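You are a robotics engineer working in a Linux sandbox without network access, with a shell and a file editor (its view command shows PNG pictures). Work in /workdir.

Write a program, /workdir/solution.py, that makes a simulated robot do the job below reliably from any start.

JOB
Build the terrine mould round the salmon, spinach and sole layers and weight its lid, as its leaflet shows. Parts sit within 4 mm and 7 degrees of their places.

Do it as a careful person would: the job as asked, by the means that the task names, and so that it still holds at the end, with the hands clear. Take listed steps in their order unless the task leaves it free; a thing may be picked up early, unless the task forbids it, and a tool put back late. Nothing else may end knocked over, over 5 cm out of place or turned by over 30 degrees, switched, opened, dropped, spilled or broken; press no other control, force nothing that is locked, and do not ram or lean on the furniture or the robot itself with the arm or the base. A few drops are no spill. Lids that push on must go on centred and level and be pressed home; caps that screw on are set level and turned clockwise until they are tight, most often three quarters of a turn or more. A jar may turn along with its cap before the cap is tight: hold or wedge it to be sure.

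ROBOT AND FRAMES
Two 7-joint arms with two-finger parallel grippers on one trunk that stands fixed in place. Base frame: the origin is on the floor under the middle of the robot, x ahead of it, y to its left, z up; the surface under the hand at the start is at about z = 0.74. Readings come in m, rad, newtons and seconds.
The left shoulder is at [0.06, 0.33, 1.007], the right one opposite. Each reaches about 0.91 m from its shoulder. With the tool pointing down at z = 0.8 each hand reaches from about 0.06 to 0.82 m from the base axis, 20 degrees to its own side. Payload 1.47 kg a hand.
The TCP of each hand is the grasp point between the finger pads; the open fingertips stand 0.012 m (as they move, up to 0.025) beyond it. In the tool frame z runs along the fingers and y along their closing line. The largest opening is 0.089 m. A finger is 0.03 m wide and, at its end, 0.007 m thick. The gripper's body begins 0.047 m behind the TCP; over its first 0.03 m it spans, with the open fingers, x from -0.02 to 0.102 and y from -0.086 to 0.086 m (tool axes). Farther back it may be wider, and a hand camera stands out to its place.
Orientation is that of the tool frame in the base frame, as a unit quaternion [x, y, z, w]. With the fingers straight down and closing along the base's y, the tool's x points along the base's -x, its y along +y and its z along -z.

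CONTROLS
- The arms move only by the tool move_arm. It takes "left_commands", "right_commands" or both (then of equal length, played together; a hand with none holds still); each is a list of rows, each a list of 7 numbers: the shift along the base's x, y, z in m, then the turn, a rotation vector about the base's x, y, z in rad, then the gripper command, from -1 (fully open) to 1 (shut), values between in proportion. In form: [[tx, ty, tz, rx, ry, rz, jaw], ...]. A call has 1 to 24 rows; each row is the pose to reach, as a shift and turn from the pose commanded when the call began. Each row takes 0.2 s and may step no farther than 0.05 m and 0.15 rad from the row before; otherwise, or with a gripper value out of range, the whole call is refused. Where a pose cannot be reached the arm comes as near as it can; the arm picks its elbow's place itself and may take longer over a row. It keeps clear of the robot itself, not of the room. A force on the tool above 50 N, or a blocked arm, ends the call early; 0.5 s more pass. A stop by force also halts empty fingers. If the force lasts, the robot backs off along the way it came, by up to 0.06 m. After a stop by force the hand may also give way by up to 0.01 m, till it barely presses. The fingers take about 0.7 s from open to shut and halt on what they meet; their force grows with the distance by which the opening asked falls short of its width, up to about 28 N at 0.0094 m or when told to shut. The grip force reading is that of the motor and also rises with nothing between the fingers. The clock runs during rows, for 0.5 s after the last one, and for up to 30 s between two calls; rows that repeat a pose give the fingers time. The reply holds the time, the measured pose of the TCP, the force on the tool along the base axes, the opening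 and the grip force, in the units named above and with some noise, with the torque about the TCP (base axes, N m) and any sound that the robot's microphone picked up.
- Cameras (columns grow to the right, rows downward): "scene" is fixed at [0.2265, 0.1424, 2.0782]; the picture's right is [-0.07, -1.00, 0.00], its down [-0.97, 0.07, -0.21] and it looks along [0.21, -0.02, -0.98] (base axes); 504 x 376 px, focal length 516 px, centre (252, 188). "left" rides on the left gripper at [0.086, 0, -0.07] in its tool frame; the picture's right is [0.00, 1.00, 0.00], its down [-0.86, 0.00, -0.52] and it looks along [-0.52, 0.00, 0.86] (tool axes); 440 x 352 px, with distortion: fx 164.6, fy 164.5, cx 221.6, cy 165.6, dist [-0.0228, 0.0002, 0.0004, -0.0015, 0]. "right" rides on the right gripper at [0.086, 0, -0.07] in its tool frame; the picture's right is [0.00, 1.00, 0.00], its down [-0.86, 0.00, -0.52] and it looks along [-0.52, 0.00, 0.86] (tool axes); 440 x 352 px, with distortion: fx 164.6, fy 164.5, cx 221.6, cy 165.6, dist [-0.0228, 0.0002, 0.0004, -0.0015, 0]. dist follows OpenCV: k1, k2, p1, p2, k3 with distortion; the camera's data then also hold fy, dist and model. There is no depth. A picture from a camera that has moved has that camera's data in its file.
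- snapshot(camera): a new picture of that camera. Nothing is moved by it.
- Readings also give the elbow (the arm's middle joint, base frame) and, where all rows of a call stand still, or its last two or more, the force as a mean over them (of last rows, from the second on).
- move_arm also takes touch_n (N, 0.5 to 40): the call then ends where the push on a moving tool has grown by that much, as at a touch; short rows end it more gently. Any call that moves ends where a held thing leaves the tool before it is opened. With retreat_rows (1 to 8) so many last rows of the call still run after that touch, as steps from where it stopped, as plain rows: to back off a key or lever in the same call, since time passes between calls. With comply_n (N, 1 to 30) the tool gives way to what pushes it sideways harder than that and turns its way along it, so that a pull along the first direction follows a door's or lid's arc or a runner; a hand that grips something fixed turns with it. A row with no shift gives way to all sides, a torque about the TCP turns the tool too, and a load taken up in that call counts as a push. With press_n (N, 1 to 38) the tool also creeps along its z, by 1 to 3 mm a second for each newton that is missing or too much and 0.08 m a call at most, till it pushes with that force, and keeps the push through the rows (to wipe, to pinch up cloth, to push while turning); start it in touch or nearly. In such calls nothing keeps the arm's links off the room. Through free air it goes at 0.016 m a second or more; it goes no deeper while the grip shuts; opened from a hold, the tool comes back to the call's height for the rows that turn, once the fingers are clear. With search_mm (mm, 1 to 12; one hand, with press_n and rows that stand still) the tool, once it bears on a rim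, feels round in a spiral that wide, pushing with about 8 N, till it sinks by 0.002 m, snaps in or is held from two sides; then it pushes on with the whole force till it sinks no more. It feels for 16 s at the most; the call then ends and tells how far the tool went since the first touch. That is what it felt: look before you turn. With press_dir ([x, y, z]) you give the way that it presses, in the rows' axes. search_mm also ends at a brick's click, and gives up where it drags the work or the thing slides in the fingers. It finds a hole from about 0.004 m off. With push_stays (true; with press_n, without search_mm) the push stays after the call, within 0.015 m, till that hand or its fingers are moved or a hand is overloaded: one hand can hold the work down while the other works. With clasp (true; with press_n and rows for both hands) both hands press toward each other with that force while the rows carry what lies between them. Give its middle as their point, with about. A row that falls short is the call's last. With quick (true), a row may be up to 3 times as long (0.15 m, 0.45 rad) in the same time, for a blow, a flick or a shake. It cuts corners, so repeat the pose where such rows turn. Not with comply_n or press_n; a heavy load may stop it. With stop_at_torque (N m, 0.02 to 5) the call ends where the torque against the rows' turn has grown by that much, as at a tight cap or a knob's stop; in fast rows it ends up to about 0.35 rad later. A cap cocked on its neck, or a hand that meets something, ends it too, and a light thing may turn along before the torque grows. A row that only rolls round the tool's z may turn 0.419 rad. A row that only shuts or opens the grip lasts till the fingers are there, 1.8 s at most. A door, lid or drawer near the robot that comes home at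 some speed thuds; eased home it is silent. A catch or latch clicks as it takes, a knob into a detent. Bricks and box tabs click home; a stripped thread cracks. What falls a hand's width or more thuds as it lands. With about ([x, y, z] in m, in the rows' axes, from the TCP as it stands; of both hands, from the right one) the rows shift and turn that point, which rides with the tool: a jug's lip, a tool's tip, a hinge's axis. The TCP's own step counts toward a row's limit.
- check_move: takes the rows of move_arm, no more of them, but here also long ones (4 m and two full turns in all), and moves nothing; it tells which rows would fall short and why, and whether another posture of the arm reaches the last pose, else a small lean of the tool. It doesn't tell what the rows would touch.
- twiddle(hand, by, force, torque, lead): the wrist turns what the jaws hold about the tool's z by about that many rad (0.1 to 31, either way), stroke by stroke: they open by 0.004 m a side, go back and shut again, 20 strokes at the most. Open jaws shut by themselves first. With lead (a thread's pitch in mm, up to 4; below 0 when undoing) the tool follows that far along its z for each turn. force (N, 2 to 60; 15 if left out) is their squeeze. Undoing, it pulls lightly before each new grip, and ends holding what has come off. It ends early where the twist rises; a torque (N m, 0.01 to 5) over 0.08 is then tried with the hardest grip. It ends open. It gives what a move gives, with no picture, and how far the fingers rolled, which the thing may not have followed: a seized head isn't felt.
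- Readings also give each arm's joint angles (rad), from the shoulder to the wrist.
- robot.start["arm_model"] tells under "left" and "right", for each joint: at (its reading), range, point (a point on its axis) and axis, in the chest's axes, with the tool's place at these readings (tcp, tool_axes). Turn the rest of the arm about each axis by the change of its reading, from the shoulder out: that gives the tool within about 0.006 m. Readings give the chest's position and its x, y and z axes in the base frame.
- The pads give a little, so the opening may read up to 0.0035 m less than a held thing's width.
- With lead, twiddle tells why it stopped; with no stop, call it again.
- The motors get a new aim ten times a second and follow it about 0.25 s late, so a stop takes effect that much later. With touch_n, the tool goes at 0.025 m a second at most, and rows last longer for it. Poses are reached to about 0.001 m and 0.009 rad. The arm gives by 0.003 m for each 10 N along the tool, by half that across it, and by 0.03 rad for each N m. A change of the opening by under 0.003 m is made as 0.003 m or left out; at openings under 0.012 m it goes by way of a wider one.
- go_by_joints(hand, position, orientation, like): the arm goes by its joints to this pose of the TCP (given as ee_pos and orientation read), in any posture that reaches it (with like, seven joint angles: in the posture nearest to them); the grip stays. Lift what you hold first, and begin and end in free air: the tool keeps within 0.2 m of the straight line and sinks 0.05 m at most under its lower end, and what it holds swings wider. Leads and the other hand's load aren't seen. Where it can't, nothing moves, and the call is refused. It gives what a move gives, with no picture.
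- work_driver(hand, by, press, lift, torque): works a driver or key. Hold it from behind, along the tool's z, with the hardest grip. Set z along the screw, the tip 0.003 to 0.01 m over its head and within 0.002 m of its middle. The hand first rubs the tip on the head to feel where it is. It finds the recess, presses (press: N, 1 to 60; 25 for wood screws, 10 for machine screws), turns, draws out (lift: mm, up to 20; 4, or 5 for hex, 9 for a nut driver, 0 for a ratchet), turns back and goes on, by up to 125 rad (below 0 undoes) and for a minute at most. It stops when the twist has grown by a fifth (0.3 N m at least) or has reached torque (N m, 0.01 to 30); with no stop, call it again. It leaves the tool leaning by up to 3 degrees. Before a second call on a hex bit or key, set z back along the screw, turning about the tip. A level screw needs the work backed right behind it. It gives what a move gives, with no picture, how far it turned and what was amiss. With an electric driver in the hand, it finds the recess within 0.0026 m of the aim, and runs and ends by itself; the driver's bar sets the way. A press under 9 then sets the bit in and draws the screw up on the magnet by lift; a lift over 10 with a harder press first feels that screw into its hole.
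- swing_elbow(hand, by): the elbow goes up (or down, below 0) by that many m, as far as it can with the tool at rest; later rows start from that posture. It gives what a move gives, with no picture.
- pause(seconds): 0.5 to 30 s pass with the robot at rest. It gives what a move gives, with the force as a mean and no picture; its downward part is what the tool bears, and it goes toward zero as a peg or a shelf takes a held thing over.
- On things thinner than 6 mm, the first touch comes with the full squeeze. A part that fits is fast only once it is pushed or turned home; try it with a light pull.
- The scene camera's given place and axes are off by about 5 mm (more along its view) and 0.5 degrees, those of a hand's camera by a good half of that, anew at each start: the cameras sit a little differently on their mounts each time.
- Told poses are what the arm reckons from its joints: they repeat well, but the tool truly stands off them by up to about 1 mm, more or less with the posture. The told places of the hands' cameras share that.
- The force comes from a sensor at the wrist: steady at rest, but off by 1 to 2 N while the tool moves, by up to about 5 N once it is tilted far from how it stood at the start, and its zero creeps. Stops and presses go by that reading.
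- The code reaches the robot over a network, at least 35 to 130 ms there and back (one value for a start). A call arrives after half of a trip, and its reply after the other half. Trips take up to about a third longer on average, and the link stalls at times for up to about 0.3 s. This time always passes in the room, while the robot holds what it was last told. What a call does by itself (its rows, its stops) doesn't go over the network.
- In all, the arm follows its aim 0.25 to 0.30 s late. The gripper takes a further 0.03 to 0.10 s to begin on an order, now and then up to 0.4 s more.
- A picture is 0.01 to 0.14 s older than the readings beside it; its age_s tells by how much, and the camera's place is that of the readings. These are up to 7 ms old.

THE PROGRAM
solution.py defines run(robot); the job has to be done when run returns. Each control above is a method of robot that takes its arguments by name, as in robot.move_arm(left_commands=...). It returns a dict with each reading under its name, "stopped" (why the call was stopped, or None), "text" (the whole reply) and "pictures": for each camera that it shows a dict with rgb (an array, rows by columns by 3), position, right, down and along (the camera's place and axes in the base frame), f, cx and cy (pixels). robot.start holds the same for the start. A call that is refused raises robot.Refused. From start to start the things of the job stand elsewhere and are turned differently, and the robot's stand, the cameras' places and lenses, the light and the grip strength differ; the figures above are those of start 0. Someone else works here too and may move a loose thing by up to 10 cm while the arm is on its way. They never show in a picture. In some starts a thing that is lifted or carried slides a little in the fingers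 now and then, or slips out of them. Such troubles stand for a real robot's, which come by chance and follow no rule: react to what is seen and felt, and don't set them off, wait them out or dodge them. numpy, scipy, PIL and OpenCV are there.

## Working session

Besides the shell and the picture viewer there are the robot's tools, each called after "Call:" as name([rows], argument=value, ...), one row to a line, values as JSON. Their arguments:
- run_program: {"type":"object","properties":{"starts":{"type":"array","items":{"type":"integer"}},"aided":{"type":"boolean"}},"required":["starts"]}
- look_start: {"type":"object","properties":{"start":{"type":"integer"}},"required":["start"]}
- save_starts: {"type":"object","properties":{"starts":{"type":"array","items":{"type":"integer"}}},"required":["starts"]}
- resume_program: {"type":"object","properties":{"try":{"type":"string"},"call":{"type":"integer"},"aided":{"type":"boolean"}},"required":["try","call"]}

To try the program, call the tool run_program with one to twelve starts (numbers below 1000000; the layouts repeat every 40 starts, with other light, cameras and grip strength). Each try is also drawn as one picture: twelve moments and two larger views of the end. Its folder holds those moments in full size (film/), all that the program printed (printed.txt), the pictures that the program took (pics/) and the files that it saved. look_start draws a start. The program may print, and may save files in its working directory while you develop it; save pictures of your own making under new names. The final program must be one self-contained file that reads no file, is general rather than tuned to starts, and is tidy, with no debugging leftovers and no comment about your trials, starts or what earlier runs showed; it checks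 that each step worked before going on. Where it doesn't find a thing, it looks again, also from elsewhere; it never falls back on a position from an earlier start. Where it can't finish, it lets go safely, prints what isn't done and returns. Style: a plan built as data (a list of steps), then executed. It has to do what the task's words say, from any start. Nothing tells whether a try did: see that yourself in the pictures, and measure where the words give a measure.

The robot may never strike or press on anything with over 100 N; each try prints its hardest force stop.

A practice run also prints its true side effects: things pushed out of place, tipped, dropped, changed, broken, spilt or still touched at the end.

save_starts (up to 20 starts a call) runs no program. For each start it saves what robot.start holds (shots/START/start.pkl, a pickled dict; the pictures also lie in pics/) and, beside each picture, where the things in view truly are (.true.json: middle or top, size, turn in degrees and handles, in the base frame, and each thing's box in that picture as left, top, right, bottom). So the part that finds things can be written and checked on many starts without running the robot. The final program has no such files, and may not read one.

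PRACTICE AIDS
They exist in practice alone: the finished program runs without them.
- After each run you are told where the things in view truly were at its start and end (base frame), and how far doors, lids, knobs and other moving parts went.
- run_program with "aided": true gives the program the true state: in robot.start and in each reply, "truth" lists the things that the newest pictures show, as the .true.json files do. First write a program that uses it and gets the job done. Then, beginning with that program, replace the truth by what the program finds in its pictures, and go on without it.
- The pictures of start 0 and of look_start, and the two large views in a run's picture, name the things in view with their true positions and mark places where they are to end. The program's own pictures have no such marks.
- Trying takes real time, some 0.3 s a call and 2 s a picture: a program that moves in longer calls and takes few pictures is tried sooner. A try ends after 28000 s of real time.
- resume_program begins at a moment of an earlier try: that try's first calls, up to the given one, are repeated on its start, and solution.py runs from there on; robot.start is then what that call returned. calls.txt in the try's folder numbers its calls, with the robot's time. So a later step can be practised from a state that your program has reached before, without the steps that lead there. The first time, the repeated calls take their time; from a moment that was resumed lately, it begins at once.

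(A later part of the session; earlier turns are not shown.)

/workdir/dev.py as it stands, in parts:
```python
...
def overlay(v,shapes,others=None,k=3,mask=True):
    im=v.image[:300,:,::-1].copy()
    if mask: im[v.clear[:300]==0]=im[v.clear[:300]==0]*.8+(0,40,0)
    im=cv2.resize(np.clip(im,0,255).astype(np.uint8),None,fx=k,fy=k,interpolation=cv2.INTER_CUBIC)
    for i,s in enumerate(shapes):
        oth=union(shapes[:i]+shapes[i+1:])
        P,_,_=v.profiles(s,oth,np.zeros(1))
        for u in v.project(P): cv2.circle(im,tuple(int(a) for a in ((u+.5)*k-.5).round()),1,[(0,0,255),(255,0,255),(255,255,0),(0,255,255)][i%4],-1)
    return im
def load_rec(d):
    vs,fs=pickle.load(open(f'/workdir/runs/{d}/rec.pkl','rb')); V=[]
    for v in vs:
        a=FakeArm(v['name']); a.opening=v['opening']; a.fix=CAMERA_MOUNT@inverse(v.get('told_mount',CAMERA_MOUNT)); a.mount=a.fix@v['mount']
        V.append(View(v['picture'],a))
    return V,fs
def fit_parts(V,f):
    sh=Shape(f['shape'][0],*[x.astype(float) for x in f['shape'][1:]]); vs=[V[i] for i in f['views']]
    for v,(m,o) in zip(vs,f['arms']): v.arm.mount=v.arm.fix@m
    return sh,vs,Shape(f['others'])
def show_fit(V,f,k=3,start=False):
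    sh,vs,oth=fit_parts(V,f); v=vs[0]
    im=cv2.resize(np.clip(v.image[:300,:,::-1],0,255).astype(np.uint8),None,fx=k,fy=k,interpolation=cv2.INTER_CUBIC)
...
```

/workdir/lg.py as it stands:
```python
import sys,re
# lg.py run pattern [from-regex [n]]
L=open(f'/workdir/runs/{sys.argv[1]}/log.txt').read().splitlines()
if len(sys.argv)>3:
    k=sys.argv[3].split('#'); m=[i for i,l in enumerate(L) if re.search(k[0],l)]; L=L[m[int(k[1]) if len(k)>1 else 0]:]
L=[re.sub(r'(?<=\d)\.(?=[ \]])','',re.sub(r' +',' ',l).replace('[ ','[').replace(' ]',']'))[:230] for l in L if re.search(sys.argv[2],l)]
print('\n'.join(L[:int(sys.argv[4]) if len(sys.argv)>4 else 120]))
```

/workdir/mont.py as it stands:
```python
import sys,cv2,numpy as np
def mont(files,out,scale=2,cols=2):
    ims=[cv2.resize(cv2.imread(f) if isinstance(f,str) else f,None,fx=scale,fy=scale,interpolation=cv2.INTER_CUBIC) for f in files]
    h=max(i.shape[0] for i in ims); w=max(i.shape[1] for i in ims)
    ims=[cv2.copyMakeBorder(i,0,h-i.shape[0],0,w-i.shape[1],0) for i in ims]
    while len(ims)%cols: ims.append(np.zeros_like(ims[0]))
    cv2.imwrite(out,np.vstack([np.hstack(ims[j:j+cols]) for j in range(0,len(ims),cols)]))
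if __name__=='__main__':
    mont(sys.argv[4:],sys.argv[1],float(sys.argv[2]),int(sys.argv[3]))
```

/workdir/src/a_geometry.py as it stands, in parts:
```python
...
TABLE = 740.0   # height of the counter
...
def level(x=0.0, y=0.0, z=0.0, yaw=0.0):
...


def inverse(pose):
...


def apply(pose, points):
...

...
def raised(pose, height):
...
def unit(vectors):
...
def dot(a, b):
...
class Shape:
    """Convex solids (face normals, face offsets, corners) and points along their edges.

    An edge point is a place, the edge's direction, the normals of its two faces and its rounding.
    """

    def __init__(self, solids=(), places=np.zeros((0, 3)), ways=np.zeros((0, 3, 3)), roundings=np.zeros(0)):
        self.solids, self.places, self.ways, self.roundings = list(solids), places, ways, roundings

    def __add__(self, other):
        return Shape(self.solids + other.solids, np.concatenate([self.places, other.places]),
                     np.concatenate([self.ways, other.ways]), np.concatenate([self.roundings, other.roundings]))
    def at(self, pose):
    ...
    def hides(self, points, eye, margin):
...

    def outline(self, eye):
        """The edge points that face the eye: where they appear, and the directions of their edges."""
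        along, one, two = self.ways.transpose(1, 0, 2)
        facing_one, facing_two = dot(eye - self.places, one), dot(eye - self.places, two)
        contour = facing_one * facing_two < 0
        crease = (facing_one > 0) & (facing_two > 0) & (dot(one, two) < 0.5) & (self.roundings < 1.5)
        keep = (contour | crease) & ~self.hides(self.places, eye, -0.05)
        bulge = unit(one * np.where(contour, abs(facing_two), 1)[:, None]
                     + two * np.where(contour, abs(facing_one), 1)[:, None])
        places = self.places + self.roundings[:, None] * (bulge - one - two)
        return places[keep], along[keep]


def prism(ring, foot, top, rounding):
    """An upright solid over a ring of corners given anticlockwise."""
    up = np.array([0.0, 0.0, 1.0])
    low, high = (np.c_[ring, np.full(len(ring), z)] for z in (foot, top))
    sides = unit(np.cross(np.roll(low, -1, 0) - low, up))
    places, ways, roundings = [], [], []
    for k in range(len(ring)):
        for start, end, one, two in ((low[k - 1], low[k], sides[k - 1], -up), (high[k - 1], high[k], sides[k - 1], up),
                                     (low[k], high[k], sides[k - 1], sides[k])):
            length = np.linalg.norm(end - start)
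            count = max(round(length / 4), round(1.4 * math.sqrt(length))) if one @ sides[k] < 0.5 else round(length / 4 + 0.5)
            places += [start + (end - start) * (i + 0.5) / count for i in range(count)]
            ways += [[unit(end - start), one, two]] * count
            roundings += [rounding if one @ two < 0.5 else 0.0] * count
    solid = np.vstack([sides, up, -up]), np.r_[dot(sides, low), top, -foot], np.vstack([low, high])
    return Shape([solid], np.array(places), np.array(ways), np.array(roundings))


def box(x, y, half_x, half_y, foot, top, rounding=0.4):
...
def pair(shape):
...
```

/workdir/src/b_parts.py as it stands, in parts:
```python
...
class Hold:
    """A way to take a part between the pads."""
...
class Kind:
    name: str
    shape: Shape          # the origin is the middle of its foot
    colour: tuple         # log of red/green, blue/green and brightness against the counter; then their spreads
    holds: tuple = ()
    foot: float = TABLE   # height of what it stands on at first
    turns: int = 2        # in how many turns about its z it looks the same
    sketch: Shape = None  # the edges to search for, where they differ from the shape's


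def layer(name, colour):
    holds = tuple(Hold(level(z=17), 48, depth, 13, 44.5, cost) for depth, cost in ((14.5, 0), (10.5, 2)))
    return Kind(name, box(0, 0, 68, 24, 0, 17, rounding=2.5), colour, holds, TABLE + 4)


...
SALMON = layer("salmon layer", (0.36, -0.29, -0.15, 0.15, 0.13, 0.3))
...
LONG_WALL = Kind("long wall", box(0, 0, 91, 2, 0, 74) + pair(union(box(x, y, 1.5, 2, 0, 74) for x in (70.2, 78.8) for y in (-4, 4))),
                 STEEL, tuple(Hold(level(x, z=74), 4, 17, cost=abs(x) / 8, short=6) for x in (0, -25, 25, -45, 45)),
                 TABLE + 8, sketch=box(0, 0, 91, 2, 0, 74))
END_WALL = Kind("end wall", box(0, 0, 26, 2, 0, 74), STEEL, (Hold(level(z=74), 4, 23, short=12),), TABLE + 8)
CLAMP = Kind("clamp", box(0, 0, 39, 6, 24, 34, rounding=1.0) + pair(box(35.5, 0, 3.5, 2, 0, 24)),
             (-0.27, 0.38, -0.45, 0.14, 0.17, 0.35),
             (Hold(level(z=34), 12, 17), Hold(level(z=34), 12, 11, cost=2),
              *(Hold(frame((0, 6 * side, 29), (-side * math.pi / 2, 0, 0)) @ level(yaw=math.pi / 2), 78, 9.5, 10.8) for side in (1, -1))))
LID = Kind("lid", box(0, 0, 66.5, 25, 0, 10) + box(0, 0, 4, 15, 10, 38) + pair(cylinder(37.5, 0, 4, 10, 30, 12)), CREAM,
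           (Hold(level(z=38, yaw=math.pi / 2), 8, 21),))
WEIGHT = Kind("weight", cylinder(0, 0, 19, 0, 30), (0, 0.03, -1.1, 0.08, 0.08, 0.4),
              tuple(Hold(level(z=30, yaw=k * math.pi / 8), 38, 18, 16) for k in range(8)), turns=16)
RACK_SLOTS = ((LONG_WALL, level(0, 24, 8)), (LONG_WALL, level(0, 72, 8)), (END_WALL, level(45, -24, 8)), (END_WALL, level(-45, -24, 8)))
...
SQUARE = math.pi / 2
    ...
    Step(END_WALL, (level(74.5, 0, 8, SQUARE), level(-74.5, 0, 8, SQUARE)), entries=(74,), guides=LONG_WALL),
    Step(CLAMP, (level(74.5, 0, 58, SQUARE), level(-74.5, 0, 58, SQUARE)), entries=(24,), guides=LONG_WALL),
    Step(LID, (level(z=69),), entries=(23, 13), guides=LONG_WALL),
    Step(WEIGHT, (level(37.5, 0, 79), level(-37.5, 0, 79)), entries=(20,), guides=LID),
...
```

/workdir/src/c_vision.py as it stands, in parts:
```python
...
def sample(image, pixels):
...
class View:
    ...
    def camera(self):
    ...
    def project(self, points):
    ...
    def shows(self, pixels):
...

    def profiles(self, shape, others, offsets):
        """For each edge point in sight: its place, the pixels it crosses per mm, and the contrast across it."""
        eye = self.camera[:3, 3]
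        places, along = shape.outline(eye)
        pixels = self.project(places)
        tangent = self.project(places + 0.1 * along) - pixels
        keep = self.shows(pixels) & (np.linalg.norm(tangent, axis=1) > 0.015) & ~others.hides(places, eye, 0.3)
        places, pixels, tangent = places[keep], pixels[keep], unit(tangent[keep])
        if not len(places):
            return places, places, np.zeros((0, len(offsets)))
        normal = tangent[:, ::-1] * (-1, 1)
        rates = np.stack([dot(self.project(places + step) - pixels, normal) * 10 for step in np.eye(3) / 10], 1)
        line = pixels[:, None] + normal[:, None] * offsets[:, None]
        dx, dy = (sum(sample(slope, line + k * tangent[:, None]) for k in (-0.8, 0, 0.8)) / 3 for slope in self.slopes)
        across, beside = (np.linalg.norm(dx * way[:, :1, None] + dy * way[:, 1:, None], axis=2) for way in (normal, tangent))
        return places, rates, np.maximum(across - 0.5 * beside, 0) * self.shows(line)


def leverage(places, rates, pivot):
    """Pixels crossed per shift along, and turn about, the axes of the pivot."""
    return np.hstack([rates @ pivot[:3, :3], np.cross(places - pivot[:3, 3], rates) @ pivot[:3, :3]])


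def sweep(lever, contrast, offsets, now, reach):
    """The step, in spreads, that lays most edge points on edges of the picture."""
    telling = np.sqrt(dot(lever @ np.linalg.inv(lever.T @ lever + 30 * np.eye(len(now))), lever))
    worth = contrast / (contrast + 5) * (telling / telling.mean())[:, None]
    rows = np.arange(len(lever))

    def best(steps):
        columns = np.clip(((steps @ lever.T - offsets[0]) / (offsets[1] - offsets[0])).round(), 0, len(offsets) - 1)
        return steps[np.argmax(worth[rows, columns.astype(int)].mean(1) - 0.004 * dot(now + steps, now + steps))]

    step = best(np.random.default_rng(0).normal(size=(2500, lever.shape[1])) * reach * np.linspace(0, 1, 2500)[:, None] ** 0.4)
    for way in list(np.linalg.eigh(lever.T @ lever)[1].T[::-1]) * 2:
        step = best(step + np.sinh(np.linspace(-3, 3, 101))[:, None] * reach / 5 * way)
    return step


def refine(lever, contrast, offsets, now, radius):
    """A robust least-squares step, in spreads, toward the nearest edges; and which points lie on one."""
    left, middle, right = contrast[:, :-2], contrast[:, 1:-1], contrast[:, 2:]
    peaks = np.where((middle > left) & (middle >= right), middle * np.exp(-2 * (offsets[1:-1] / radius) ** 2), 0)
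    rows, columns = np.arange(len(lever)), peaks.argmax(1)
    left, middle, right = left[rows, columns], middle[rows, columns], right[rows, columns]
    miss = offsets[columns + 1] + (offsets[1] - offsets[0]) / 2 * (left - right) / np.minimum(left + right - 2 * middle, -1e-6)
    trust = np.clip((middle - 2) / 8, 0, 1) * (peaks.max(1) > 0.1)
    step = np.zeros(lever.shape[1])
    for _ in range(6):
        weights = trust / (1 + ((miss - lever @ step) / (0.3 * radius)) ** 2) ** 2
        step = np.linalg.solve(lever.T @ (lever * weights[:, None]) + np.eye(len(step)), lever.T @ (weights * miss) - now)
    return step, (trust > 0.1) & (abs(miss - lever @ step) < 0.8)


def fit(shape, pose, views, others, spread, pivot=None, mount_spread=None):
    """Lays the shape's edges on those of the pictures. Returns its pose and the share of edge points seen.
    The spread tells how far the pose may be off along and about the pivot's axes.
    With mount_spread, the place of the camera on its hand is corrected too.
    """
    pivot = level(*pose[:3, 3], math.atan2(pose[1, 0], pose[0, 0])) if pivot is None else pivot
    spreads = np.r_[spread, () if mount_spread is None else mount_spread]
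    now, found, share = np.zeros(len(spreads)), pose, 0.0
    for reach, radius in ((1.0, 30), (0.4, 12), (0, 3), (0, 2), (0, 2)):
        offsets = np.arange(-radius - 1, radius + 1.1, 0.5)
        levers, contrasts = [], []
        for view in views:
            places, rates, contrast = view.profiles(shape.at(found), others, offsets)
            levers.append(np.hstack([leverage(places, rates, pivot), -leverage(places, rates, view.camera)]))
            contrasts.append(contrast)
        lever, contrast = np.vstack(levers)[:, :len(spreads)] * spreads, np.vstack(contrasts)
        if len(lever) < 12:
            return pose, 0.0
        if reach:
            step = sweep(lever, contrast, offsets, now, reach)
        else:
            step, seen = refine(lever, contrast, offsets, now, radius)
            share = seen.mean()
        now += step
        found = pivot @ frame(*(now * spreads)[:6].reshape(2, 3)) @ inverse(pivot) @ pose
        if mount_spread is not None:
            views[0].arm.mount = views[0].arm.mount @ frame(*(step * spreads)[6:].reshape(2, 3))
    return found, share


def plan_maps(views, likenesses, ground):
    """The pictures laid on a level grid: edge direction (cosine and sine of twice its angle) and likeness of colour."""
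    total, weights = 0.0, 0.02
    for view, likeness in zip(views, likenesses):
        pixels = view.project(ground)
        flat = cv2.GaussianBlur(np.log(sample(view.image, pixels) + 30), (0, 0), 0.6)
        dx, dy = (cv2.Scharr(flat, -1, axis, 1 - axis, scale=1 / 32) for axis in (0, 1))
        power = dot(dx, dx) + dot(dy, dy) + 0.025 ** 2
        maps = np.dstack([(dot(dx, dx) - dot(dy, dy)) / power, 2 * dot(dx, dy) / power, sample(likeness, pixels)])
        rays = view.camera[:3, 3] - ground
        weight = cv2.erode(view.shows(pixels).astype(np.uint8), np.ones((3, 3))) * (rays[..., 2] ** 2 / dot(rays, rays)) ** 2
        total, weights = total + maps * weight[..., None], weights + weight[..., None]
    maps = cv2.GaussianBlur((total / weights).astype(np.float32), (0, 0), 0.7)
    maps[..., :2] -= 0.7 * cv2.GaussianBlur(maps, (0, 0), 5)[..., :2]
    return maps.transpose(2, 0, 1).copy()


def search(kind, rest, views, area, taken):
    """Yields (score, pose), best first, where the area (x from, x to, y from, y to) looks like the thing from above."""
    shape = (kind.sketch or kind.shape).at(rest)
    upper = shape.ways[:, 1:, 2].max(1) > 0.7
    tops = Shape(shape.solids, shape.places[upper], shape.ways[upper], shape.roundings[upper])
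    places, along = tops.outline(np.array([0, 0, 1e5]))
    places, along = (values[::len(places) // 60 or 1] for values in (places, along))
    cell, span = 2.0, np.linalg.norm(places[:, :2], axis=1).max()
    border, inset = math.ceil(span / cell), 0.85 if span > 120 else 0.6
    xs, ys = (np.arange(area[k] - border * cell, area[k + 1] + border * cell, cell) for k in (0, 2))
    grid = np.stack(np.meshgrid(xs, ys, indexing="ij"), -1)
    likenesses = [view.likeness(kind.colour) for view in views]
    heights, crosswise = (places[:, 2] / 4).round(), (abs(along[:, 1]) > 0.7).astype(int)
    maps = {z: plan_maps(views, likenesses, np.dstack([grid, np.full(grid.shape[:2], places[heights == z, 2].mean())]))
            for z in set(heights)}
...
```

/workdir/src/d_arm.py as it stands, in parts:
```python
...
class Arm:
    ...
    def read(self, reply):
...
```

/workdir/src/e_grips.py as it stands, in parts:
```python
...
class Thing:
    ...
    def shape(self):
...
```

```bash
cd /workdir && python3 lg.py 014_start0 '^(CHOOSE|INSPECT|entry|seat|TROUB|slip|calib|guide)'; echo; python3 lg.py 014_start9 '^(CHOOSE|INSPECT|entry|seat|TROUB|load|calib)' calib 62
```

```text
calibrate right [581.7 85 739.9] 0.82 [-0.3 -0.8 -3.1] [-2.8 0.9 -7.9]
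calibrate left [580.8 85.5 739.8] 0.78 [2.4 -0.6 -0.5] [-2.6 -5.9 -0.4]
CHOOSE salmon layer [552.7 -153.2 744.2] [0 0 18] left cost 0.1 tilt -0 depth 14.5
slip [-0.2 -0.1 -1] [0.9 -8.1 -2.3]
entry 0 (0, 0) True height -0.0
seat True height -0.0
INSPECT salmon layer True [0.6 0.4 -0.3 5.3]
INSPECT salmon layer True [-0.2 0.7 0.3 6.7]
CHOOSE spinach layer [629.5 -141.9 744.4] [0 0 35] right cost 2.5 tilt -10 depth 14.5
slip [0.6 -0.2 -0.4] [2.9 4 -1.6]
entry 0 (0, 0) True height -0.2
seat True height -0.2
INSPECT spinach layer True [-0.3 0.2 -0.2 0.8]
INSPECT spinach layer True [-0.4 0.2 0.3 4.2]
CHOOSE sole layer [475.8 -164.6 744.3] [0 0 52] left cost 0.3 tilt -0 depth 14.5
slip [0.6 -0.3 -1] [2.6 -0.1 6.5]
entry 0 (0, 0) True height 0.2
seat True height 0.2
INSPECT sole layer True [0.6 1.5 -0.6 4.5]
INSPECT sole layer True [0.5 0.7 -0.4 4.4]
CHOOSE long wall [607.6 349.9 748] [0 29.1 8] left cost 1.0 tilt 0 depth 17
slip [0.3 -0.3 -0.2] [-4.1 -1.3 -0.8]
entry 61 (0, 0) False height 57.4
entry 10 (0, 0) False height 7.0
seat False height 6.9
INSPECT long wall True [-0.2 -0.8 -0.1 5.2]
INSPECT long wall True [-0.3 0.1 -0.1 2.9]
CHOOSE long wall [654.9 341.6 748] [0 -29.1 8] left cost 1.0 tilt 0 depth 17
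slip [-0.3 0.5 -0.3] [-3.2 4.6 5.4]
entry 61 (0, 0) False height 57.8
entry 10 (0, 0) False height 6.3
seat False height 6.2
INSPECT long wall True [-0.3 0.7 -0 6.7]
INSPECT long wall True [-0.3 0.1 -0 5.5]
CHOOSE end wall [552.6 313.8 748] [74.5 0 8] left cost 1.0 tilt 0 depth 23
slip [-0.2 0.4 -0] [-2.2 1.7 6.6]
guide [-0.3 0.2 -0.1 2.9] 0.76
guide [-0.2 0.1 -0.1 3.8] 0.8
guide [-0.2 0.5 -0.1 2.8] 0.75
guide [-0.2 0.1 -0.1 3] 0.81
entry 74 (0, 0) False height 70.4
seat False height 12.6
INSPECT end wall True [0.8 0.4 0.7 3.8]
INSPECT end wall True [1.1 0 0 3.8]
CHOOSE end wall [568.1 402.5 748] [-74.5 0 8] left cost 1.0 tilt 0 depth 23
slip [-0.3 -0.5 -0.5] [-1.3 -4.2 -2.2]
guide [-0.3 0.4 -0.1 1.9] 0.67
guide [-0.4 0.2 -0.1 3.4] 0.81
guide [-0.3 0.4 -0.1 1.7] 0.86
guide [-0.4 0.2 -0.1 3.6] 0.77
entry 74 (0, 0) False height 70.5
seat False height 13.5
INSPECT end wall True [-0.4 0.9 -0.5 5.3]
INSPECT end wall True [-0.2 0.5 -0 2.9]
CHOOSE clamp [427.3 222.5 739.8] [74.5 0 58] left cost 0.0 tilt -0 depth 17
slip [0.2 0.2 0.2] [5.9 3.3 -0.6]
guide [-0.3 0.4 -0.1 1.8] 0.86
guide [-0.4 0.2 -0.2 2.9] 0.8
guide [-0.4 0.4 -0.1 1.9] 0.77
guide [-0.3 0.2 -0.2 2.1] 0.77
entry 24 (0, 0) False height 20.7
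seat True height 0.7
INSPECT clamp True [0.5 0.2 1.5 10.7]
INSPECT clamp True [-0.1 0.8 2.1 63.5]
CHOOSE clamp [492.8 291.5 744.6] [-74.5 0 58] left cost 0.8 tilt 2 depth 17
slip [-0.4 -0.4 0.4] [-6.4 -2.5 4.8]
guide [-0.3 0.3 -0.1 1.7] 0.76
guide [-0.5 -0.1 -0.2 2.5] 0.72
guide [-0.3 0.2 -0.2 2.4] 0.76
guide [-0.4 -0.1 -0.2 2.2] 0.72
entry 24 (0, 0) False height 20.7
seat True height 2.3
INSPECT clamp True [-0.9 0 1.5 14.4]
INSPECT clamp True [0.1 -1.1 1.1 54.8]
CHOOSE lid [444.9 65.3 739.8] [0 0 69] left cost 0.0 tilt -0 depth 21
slip [0.1 0.3 0.1] [1.1 3.9 0.1]
guide [-0.2 -0.2 -0.2 2.9] 0.76
guide [-0.4 -0.1 -0.2 2.2] 0.0
guide [-0.1 -0.3 -0.2 2.7] 0.79
guide [-0.4 -0.1 -0.2 2.2] 0.0
entry 23 (0, 0) False height 19.0
guide [0.1 -0.4 -0.3 2.9] 0.79
guide [-0.4 -0.1 -0.2 2.2] 0.0
entry 13 (0, 0) False height 9.4
seat True height 0.2
INSPECT lid True [-0.2 -1.3 0.2 6.7]
INSPECT lid True [-0.2 -0.5 0.3 5.5]
CHOOSE weight [702 99.9 739.8] [-37.5 0 79] left cost 1.1 tilt 15 depth 18
slip [0.1 0.2 0.1] [0 -2.6 2.8]
guide [0 -0.4 0.3 4.8] 0.88
guide [0.1 -0.4 0.3 4.3] 0.82
entry 20 (0, 0) False height 16.2
seat True height -0.8
INSPECT weight True [0.1 -1.3 0.4 0.8]
INSPECT weight True [0.2 -1.1 0.2 1.3]
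CHOOSE weight [688.7 167.6 739.8] [37.5 0 79] left cost 2.8 tilt 15 depth 18
slip [0.8 0.2 -0.1] [1 5.3 -0.1]
guide [0 -0.2 0.2 3.8] 0.71
guide [-0 -0.1 0.1 3.8] 0.74
entry 20 (0, 0) False height 16.0
seat True height -1.2
INSPECT weight True [0.1 -0.6 0.7 0.7]
INSPECT weight True [-0.6 -0.4 0.1 2.2]

calibrate right [585.1 25 740.1] 0.74 [2.9 -1.1 2.2] [-0.1 0.7 2.1]
calibrate left [585.3 24.9 739.9] 0.8 [2.7 1.9 -1.3] [-2.6 0.6 -7]
CHOOSE salmon layer [543.5 -193.4 744.7] [0 0 18] right cost 0.1 tilt -0 depth 14.5
load salmon layer [0.2 0.5 0] [-0.2 -1 -0.1] 0.67 [0.8 -0.3 -1.7] [-0.1 -21.9 0.3] 0.84
load salmon layer [0.5 -0.3 -3.5] [-0.1 1 0.2] 0.72 [1.1 -0.3 -3.6] [-0.1 5.5 0.3] 0.79
load salmon layer [0.1 0.2 0.1] [-0.1 0.6 1.1] 0.49 [1.1 -0.2 -2.1] [-0 -25 0.4] 0.56
entry 0 (0, 0) True height 0.1
seat True height 0.1
INSPECT salmon layer True [0.2 0.1 0.1 1.1]
INSPECT salmon layer True [-0.1 0.2 0.2 1.7]
CHOOSE spinach layer [622 -196 744.1] [0 0 35] right cost 0.0 tilt -0 depth 14.5
load spinach layer [0.5 -0.3 -2] [0.1 1 0.9] 0.72 [0.8 -0.3 -2.2] [0.1 0.8 0.6] 0.7
load spinach layer [0.7 -0.3 -3.3] [-0 0.2 0.8] 0.74 [-1.7 -0.3 -2.5] [-0 -19.7 0.5] 0.72
load spinach layer [0.6 -0.3 -3.4] [-0.1 0.9 0.4] 0.71 [-3.5 -0.3 -1.8] [-0 -30.7 0.3] 0.74
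entry 0 (0, 0) False height -3.4
seat False height -3.4
INSPECT spinach layer True [-4.1 0.3 -0.3 5.8]
INSPECT spinach layer True [-5 0.7 -0.2 3.4]
CHOOSE sole layer [465.6 -191.2 744.8] [0 0 52] left cost 0.0 tilt -0 depth 14.5
load sole layer [0.3 0.2 -3.9] [0.1 -1 1] 0.91 [0.2 0.1 -2.8] [-0 -24.9 -0.7] 0.82
load sole layer [-0.3 -0.6 -0.2] [-0.1 -1.5 0.4] 0.7 [-0.3 -0.6 -0.3] [-0.1 -3.7 0.3] 0.69
load sole layer [-0.3 -0.4 -0.3] [-0 -2.3 -0.5] 0.62 [3.6 0.1 -3.9] [0 -27.4 0] 0.66
entry 0 (0, 0) True height -0.6
seat True height -0.6
INSPECT sole layer True [0.2 1.3 -0.6 1.6]
INSPECT sole layer True [0.5 -0.2 -0 3.5]
CHOOSE long wall [589.5 302.6 748] [0 -29.1 8] left cost 1.1 tilt 0 depth 17
load long wall [0 0.3 0] [0.2 -3 2.8] 0.6 [0.7 0.4 -1.8] [-0.4 -25.6 0.8] 0.71
load long wall [0.1 0.2 0.4] [-0.1 0.2 1.7] 0.74 [0.3 0.1 -0.8] [0.1 -16.4 1.2] 0.71
load long wall [0 0.2 0.5] [0 0.5 -0] 0.72 [-0.1 0.2 -0.1] [-0.3 -8.7 -0.5] 0.7
entry 61 (0, 0) False height 57.8
load long wall [-0 0.1 0.4] [-2.6 0.6 0.3] 0.69 [-0 0.1 0.5] [-1.9 1.9 0.4] 0.69
entry 10 (0, 0) False height 6.8
seat False height 6.3
INSPECT long wall True [0.3 0.9 0 5.5]
INSPECT long wall True [0.2 -0.2 0.2 2.6]
CHOOSE long wall [541.8 296.9 748] [0 29.1 8] left cost 1.1 tilt 0 depth 17
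load long wall [-0.3 0.2 -0] [-1.4 -4.2 3.2] 0.67 [0.5 0.3 -2.1] [-0.9 -29 1.1] 0.75
load long wall [0 0.5 0] [1.1 -0.9 0.2] 0.43 [-0.5 0.4 -2.4] [1.8 -41 0.1] 0.48
load long wall [-0.2 0.2 0.8] [2.3 0.6 2.6] 0.51 [-0.8 0.6 -1.5] [0.4 -38.9 -0.4] 0.49
entry 61 (0, 0) False height 57.5
load long wall [0.3 0.3 -2.9] [0.8 -0 0.4] 0.34 [-0.1 0.4 -5.4] [-0.2 -35.1 1.7] 0.43
entry 10 (0, 0) True height 19.0
load long wall [-0.1 0.1 -1.7] [-1 0.3 1.9] 0.33 [-0.1 0.6 -5.4] [0.4 -30.2 0.8] 0.43
entry 10 (0, 0) True height 19.4
load long wall [-0.4 0.1 -3] [-1.5 -1.1 2.5] 0.42 [0.3 0.4 -7.2] [-0.5 -56.4 1.1] 0.44
entry 10 (0.7, 0) True height 18.5
load long wall [-0 0.7 -3.5] [-0.1 -0.4 -0.4] 0.36 [-0.1 0.7 -5.8] [0.4 -34.9 -0.3] 0.42
entry 10 (-0.7, 0) True height 18.1
load long wall [-0.1 0.4 -10.7] [0.5 -0 3] 0.51 [0.1 0.3 -6.2] [0.3 -45.1 1.5] 0.4
entry 10 (0, 0.7) True height 11.0
load long wall [-0.1 0.5 -10.7] [0.6 -0.6 2.4] 0.52 [0.2 0.5 -8.5] [0.5 -30.5 1.8] 0.49
entry 10 (0, -0.7) True height 10.0
load long wall [-0.1 0.3 -10.6] [-1.1 -0.1 1.7] 0.52 [0 0 -7.4] [-0.8 -20.3 0] 0.47
entry 10 (1.5, 0) True height 11.7
load long wall [-0.2 0.2 -10.6] [-1.7 -0.4 3] 0.53 [0.3 0.1 -7.3] [-0.7 -55.5 1.6] 0.46
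entry 10 (-1.5, 0) True height 11.7
load long wall [-0.1 0.7 -10.8] [0.2 -0.7 0.6] 0.54 [-0.1 0.7 -5.5] [-0.1 -32.3 -0.1] 0.45
entry 10 (0, 1.4) True height 11.7
load long wall [-0.2 0.2 -10.5] [-1.4 0.2 3.4] 0.6 [-0.1 0.2 -6.1] [-0.4 -26.2 0.7] 0.51
entry 10 (0, -1.4) True height 11.8
TROUBLE the long wall does not go in
```

View /workdir/runs/014_start0/film.png

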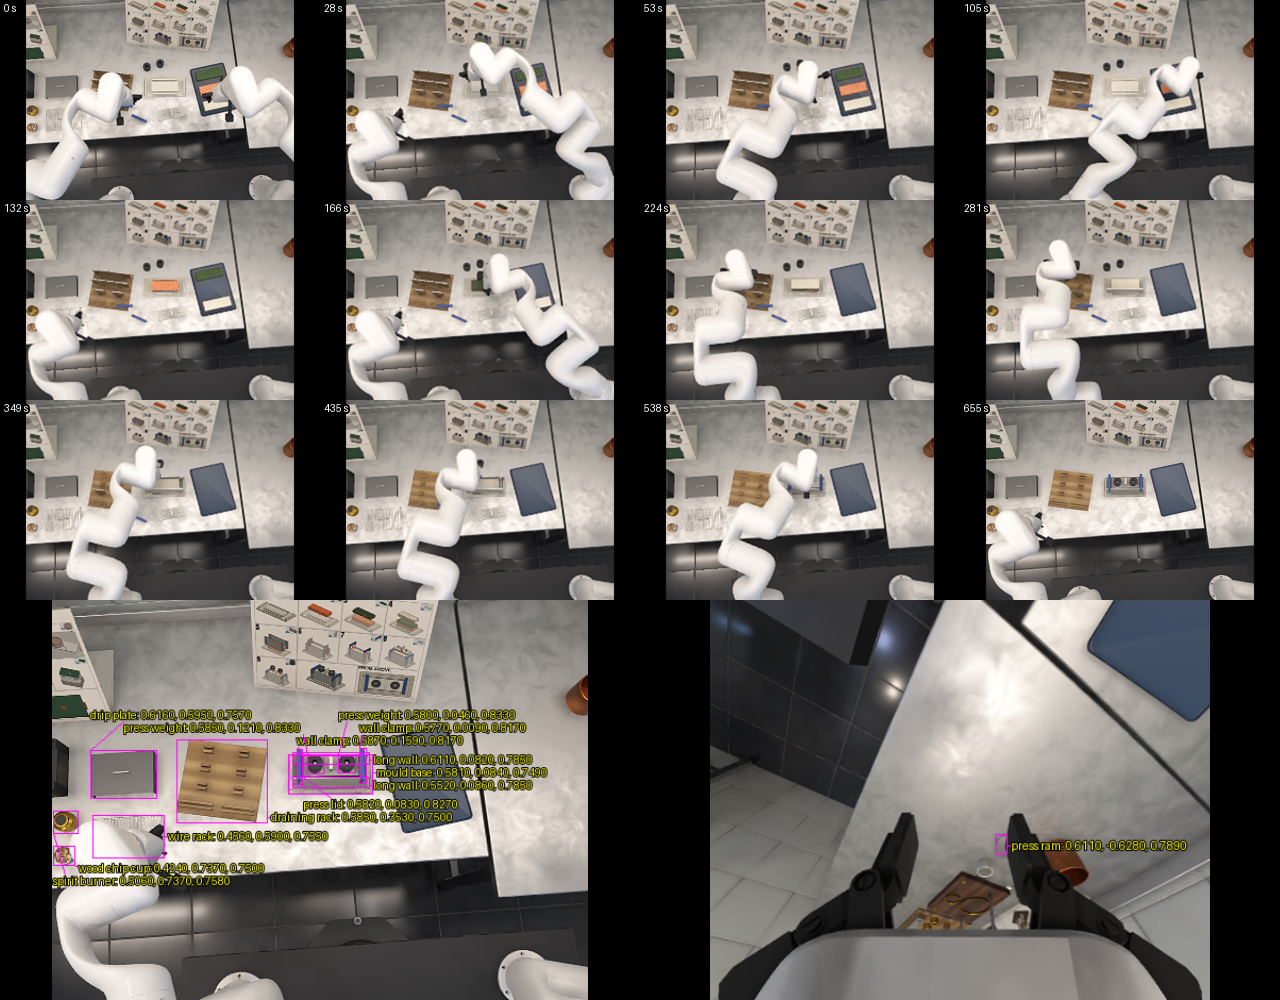

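```bash
cd /workdir && cat > t6.py <<'E'
from dev import *
V,F=load_rec('014_start9')
L=[i for i,f in enumerate(F) if f['who']=='sight_load'][2::3]
print([(i,F[i]['views'][0]) for i in L])
sp=L[3:6]; w=L[13:]
mont([show_fit(V,F[i],3)[0:880,520:810] for i in (sp[0],sp[2],w[0],w[1],w[3],w[8])],'v/a.png',1,6)
E
python3 t6.py
```

```text
[(16, 14), (19, 15), (23, 16), (33, 21), (36, 22), (40, 23), (50, 28), (53, 29), (57, 30), (67, 35), (70, 36), (74, 37), (78, 38), (88, 43), (91, 44), (95, 45), (99, 46), (103, 47), (107, 48), (111, 49), (115, 50), (119, 51), (123, 52), (127, 53), (131, 54), (135, 55)]
```

View /workdir/v/a.png

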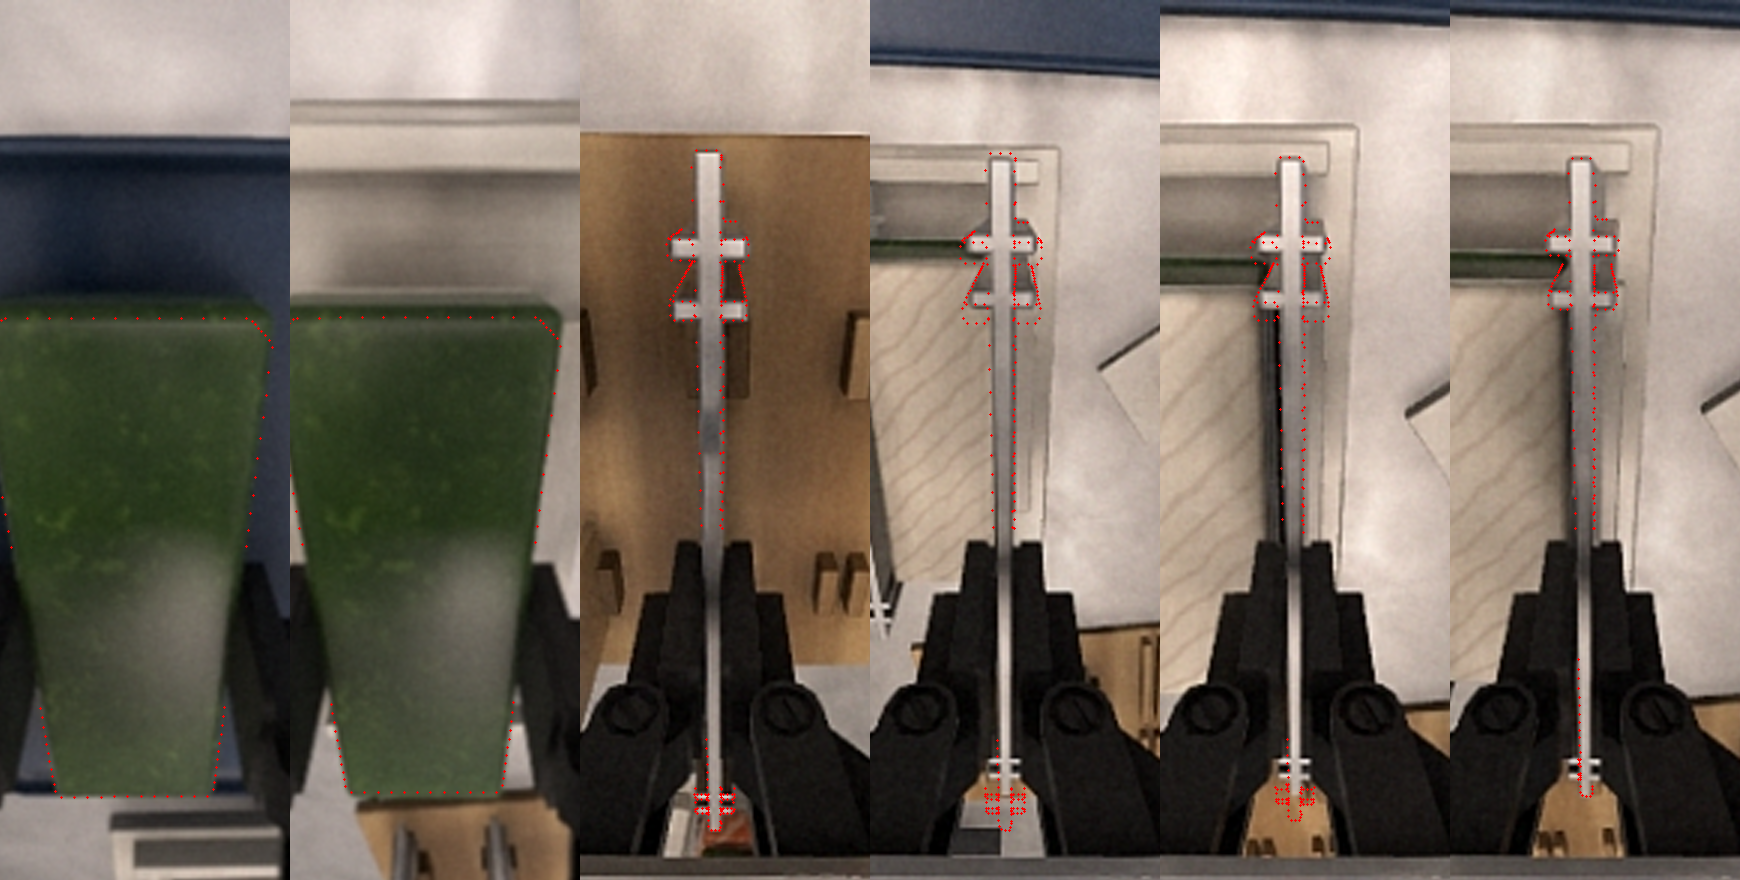

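```bash
cd /workdir && cat > t6.py <<'E'
from dev import *
# apparent width of a layer, before and after gripping
for run in('014_start0','014_start9'):
  V,F=load_rec(run)
  for i,f in enumerate(F[:60]):
    if f['who']=='sight_load' and F[i-1]['who']=='sight' and len(f['shape'][0])==1:
        sh,vs,oth=fit_parts(V,f); P=F[i-1]['result'][0].copy(); P[2,3]=744
        out=''
        for v in (V[vs[0].id-2] if 0 else V[f['views'][0]-2],V[f['views'][0]-1],vs[0]):
            offs=np.arange(-4,4.1,.25); pl,ra,c=v.profiles(sh.at(P),Shape(),offs); q=apply(inverse(P),pl); d=ra@P[:3,1]
            e=[]
            for sd in(1,-1):
              for lo,hi in((25,62),(-62,25)):
                k=(sd*q[:,1]>20)&(q[:,0]*np.sign((inverse(P)@v.camera)[0,3])>lo)&(q[:,0]*np.sign((inverse(P)@v.camera)[0,3])<hi)&(abs(d)>.5)
                e.append(np.median(offs[c[k].argmax(1)]/d[k])*sd if k.sum() else np.nan)
            out+=f' | near {48+e[0]+e[2]:.1f} far {48+e[1]+e[3]:.1f}'
        print(run,i,out,vs[0].arm.opening)
E
python3 t6.py
```

```text
014_start0 13  | near 47.5 far 47.1 | near 48.0 far 47.4 | near 46.8 far 46.8 46.800000000000004
014_start0 30  | near 45.8 far 45.9 | near 47.2 far 47.2 | near 46.8 far 45.8 46.4
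014_start0 47  | near 48.1 far 48.0 | near 48.0 far 47.6 | near 46.4 far 46.4 46.4
014_start9 14  | near 48.0 far 47.4 | near 48.0 far 47.8 | near 46.6 far 46.3 46.0
014_start9 31  | near 48.0 far 46.1 | near 47.0 far 45.7 | near 46.2 far 44.5 46.0
014_start9 48  | near 47.6 far 47.8 | near 47.8 far 48.0 | near 46.0 far 46.2 46.0
```

```bash
cd /workdir && python3 - <<'E'
p='src/a_geometry.py'; s=open(p).read()
s=s.replace("An edge point is a place, the edge's direction, the normals of its two faces and its rounding.","An edge point is a place, the piece of edge it stands for, the normals of its two faces and its rounding.")
s=s.replace('''    def outline(self, eye):
        """The edge points that face the eye: where they appear, and the directions of their edges."""''','''    def outline(self, eye, soft=False):
        """The edge points that face the eye: where they appear, and their pieces of edge. Soft adds rounded creases."""''')
s=s.replace("(self.roundings < 1.5)","(soft | (self.roundings < 1.5))")
s=s.replace("ways += [[unit(end - start), one, two]] * count","ways += [[(end - start) / max(count, 1), one, two]] * count")
open(p,'w').write(s)

p='src/c_vision.py'; s=open(p).read()
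a=s.index("    def profiles("); b=s.index("def leverage(")
s=s[:a]+'''    def profiles(self, shape, others, offsets, soft=False):
        """For each edge point in sight: its place, its weight, the pixels it crosses per mm, and the contrast across it."""
        eye = self.camera[:3, 3]
        places, pieces = shape.outline(eye, soft)
        pixels = self.project(places)
        tangent = self.project(places + pieces / 2) - self.project(places - pieces / 2)
        length = np.linalg.norm(tangent, axis=1)
        keep = self.shows(pixels) & (length > 0.3) & ~others.hides(places, eye, 0.3)
        places, pixels, tangent, weights = places[keep], pixels[keep], unit(tangent[keep]), np.minimum(length[keep] / 2, 1)
        if not len(places):
            return places, weights, places, np.zeros((0, len(offsets)))
        normal = tangent[:, ::-1] * (-1, 1)
        rates = np.stack([dot(self.project(places + step) - pixels, normal) * 10 for step in np.eye(3) / 10], 1)
        line = pixels[:, None] + normal[:, None] * offsets[:, None]
        dx, dy = (sum(sample(slope, line + k * tangent[:, None]) for k in (-0.8, 0, 0.8)) / 3 for slope in self.slopes)
        across, beside = (np.linalg.norm(dx * way[:, :1, None] + dy * way[:, 1:, None], axis=2) for way in (normal, tangent))
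        return places, weights, rates, np.maximum(across - 0.5 * beside, 0) * self.shows(line)


'''+s[b:]
s=s.replace("def sweep(lever, contrast, offsets, now, reach):","def sweep(lever, weights, contrast, offsets, now, reach):")
s=s.replace("telling = np.sqrt(dot(lever @ np.linalg.inv(lever.T @ lever + 30 * np.eye(len(now))), lever))","telling = weights * np.sqrt(dot(lever @ np.linalg.inv(lever.T @ lever + 30 * np.eye(len(now))), lever))")
s=s.replace("def refine(lever, contrast, offsets, now, radius):","def refine(lever, weights, contrast, offsets, now, radius):").replace("and which points lie on one.","and the share of points that lie on one.")
s=s.replace('''        weights = trust / (1 + ((miss - lever @ step) / (0.3 * radius)) ** 2) ** 2
        step = np.linalg.solve(lever.T @ (lever * weights[:, None]) + np.eye(len(step)), lever.T @ (weights * miss) - now)
    return step, (trust > 0.1) & (abs(miss - lever @ step) < 0.8)''','''        pull = weights * trust / (1 + ((miss - lever @ step) / (0.3 * radius)) ** 2) ** 2
        step = np.linalg.solve(lever.T @ (lever * pull[:, None]) + np.eye(len(step)), lever.T @ (pull * miss) - now)
    return step, np.average((trust > 0.1) & (abs(miss - lever @ step) < 0.8), weights=weights)''')
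a=s.index("        levers, contrasts = [], []"); b=s.index("        now += step")
s=s[:a]+'''        parts = []
        for view in views:
            places, weights, rates, contrast = view.profiles(shape.at(found), others, offsets, soft=reach > 0)
            lever = np.hstack([leverage(places, rates, pivot), -leverage(places, rates, view.camera)])
            parts.append((lever[:, :len(spreads)] * spreads, weights, contrast))
        edges = [np.concatenate(values) for values in zip(*parts)]
        if len(edges[0]) < 12:
            return pose, 0.0
        if reach:
            step = sweep(*edges, offsets, now, reach)
        else:
            step, share = refine(*edges, offsets, now, radius)
'''+s[b:]
s=s.replace("def plan_maps(",'''def slide_scores(shape, pose, view, others, drops):
    """How well the picture shows the shape lower than the pose by each of these lengths."""
    scores = []
    for drop in drops:
        _, weights, rates, contrast = view.profiles(shape.at(raised(pose, -drop)), others, np.array([-0.4, 0, 0.4, -1.6, 1.6]))
        peak = np.maximum(contrast[:, :3].max(1) - contrast[:, 3:].mean(1), 0)
        telling = weights * np.minimum(abs(rates[:, 2]), 0.5) ** 2
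        scores.append((telling * peak / (peak + 4)).sum() / (telling.sum() + 0.5))
    return np.array(scores)


def plan_maps(''')
s=s.replace("places, along = (values[::len(places) // 60 or 1] for values in (places, along))","places, along = (values[::len(places) // 60 or 1] for values in (places, unit(along)))")
open(p,'w').write(s)

p='src/b_parts.py'; s=open(p).read()
s=s.replace('''    sketch: Shape = None  # the edges to search for, where they differ from the shape's
''','''    sketch: Shape = None  # the edges to search for, where they differ from the shape's
    held: Shape = None    # its shape in the fingers, where that differs
''')
s=s.replace("colour, holds, TABLE + 4)","colour, holds, TABLE + 4,\n                held=box(0, 0, 68, 23.3, 0, 17, rounding=2.2))").replace("rounding=2.5","rounding=2.2")
s=s.replace("box(0, 0, 39, 6, 24, 34, rounding=1.0) + pair(box(35.5, 0, 3.5, 2, 0, 24))","box(0, 0, 39, 6, 22.5, 34, rounding=1.2) + pair(box(35.5, 0, 3.5, 2, 0, 22.5))")
s=s.replace("(Hold(level(z=34), 12, 17), Hold(level(z=34), 12, 11, cost=2),","(Hold(level(z=34), 12, 21), Hold(level(z=34), 12, 14, cost=3),")
s=s.replace("level(74.5, 0, 58, SQUARE), level(-74.5, 0, 58, SQUARE)), entries=(24,)","level(74.5, 0, 60, SQUARE), level(-74.5, 0, 60, SQUARE)), entries=(22,)")
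s=s.replace("math.pi / 2), 8, 21)","math.pi / 2), 8, 24)").replace("entries=(23, 13)","entries=(25, 13)")
s=s.replace("38, 18, 16) for k in range(8))","38, depth, 16, cost=cost)\n                    for k in range(8) for depth, cost in ((23, 0), (16, 3)))")
open(p,'w').write(s)
p='dev.py'; s=open(p).read()
s=s.replace("P,_,_=v.profiles","P,_,_,_=v.profiles"); open(p,'w').write(s)
E
cat > t7.py <<'E'
from dev import *
def kind_of(sh):
    n=len(sh.solids); e=np.ptp(sh.places,axis=0)
    return {9:LONG_WALL,3:CLAMP,4:LID}.get(n) or (END_WALL if e[2]>70 else WEIGHT if e[2]>25 else SALMON)
for run in sys.argv[1:]:
  V,F=load_rec(run); out=[]
  for i,f in enumerate(F):
    if f['who']=='sight_load' and F[i-1]['who']!='sight_load':
        sh,vs,oth=fit_parts(V,f); k=kind_of(sh); v=vs[0]; S=k.held or k.shape
        if F[i-1]['who']=='sight':
            P,s=fit(S,f['pose'],vs,oth,(.5,.4,.4,.003,.003,.003),f['pivot']); ref=inverse(v.tool)@P; d=inverse(f['pose'])@P
            out.append(f'\n{k.name[:6]} {d[:3,3].round(1)} {s:.2f}:')
        drops=np.arange(-3,20,.5); sc=slide_scores(S,v.tool@ref,v,oth,drops); b=sc.argmax()
        out.append(f'{drops[b]:g}({sc[b]*100:.0f}/{sc[abs(drops-drops[b])>2.5].max()*100:.0f})')
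  print(run,*out)
E
time python3 t7.py 014_start0 014_start9
```

```text
014_start0 
salmon [-0.1  0.3  0.1] 0.96: -0.5(80/56) 0.5(66/43) 
salmon [-0.1 -0.1 -0.1] 0.78: -0.5(57/16) 0(74/38) 
salmon [-0.   0.4 -0.5] 0.98: 0.5(80/56) 0(64/40) 
long w [-0.   0.3 -0. ] 0.63: 0(77/55) 0(63/57) 0(63/52) 
long w [0.5 0.2 0. ] 0.60: 0(75/46) 0(64/48) 1(66/54) 
end wa [0.2 0.3 0.1] 0.81: 0(45/18) -1(50/24) 
end wa [-0.   0.3 -0. ] 0.74: -2(43/30) -1(41/18) 
clamp [ 0.   0.3 -0. ] 0.89: 0(59/20) -0.5(56/21) 
clamp [-0.1 -0.4  0.1] 0.69: 0(49/22) 0(49/20) 
lid [0.3 0.1 0.2] 0.78: 0(73/25) 0(75/30) 0.5(76/45) 
weight [-0.1 -0.1 -0.2] 0.81: 0(65/24) 0.5(66/26) 
weight [-0.2  0.2 -0.2] 0.95: 0(74/20) 0.5(68/26)
014_start9 
salmon [ 0.4 -0.2 -0.2] 0.96: 0(79/53) -0.5(56/50) 
salmon [ 0.3 -0.2 -0. ] 0.54: 1.5(51/45) 2(76/70) 
salmon [-0.2  0.2 -0.8] 0.95: 0.5(85/60) 0(57/49) 
long w [0.1 0.4 0.1] 0.63: 0(73/59) 0(66/57) 0(68/54) 
long w [-0.3  0.1  0. ] 0.67: 0(79/59) 11(66/41) 11(65/39) 11(67/41) 11(66/39) 10.5(66/43) 10.5(63/44) 10.5(66/44) 10.5(68/43) 10(65/45) 10(66/46) 11(66/42)
real	0m15.894s
user	0m16.417s
sys	0m1.479s
```

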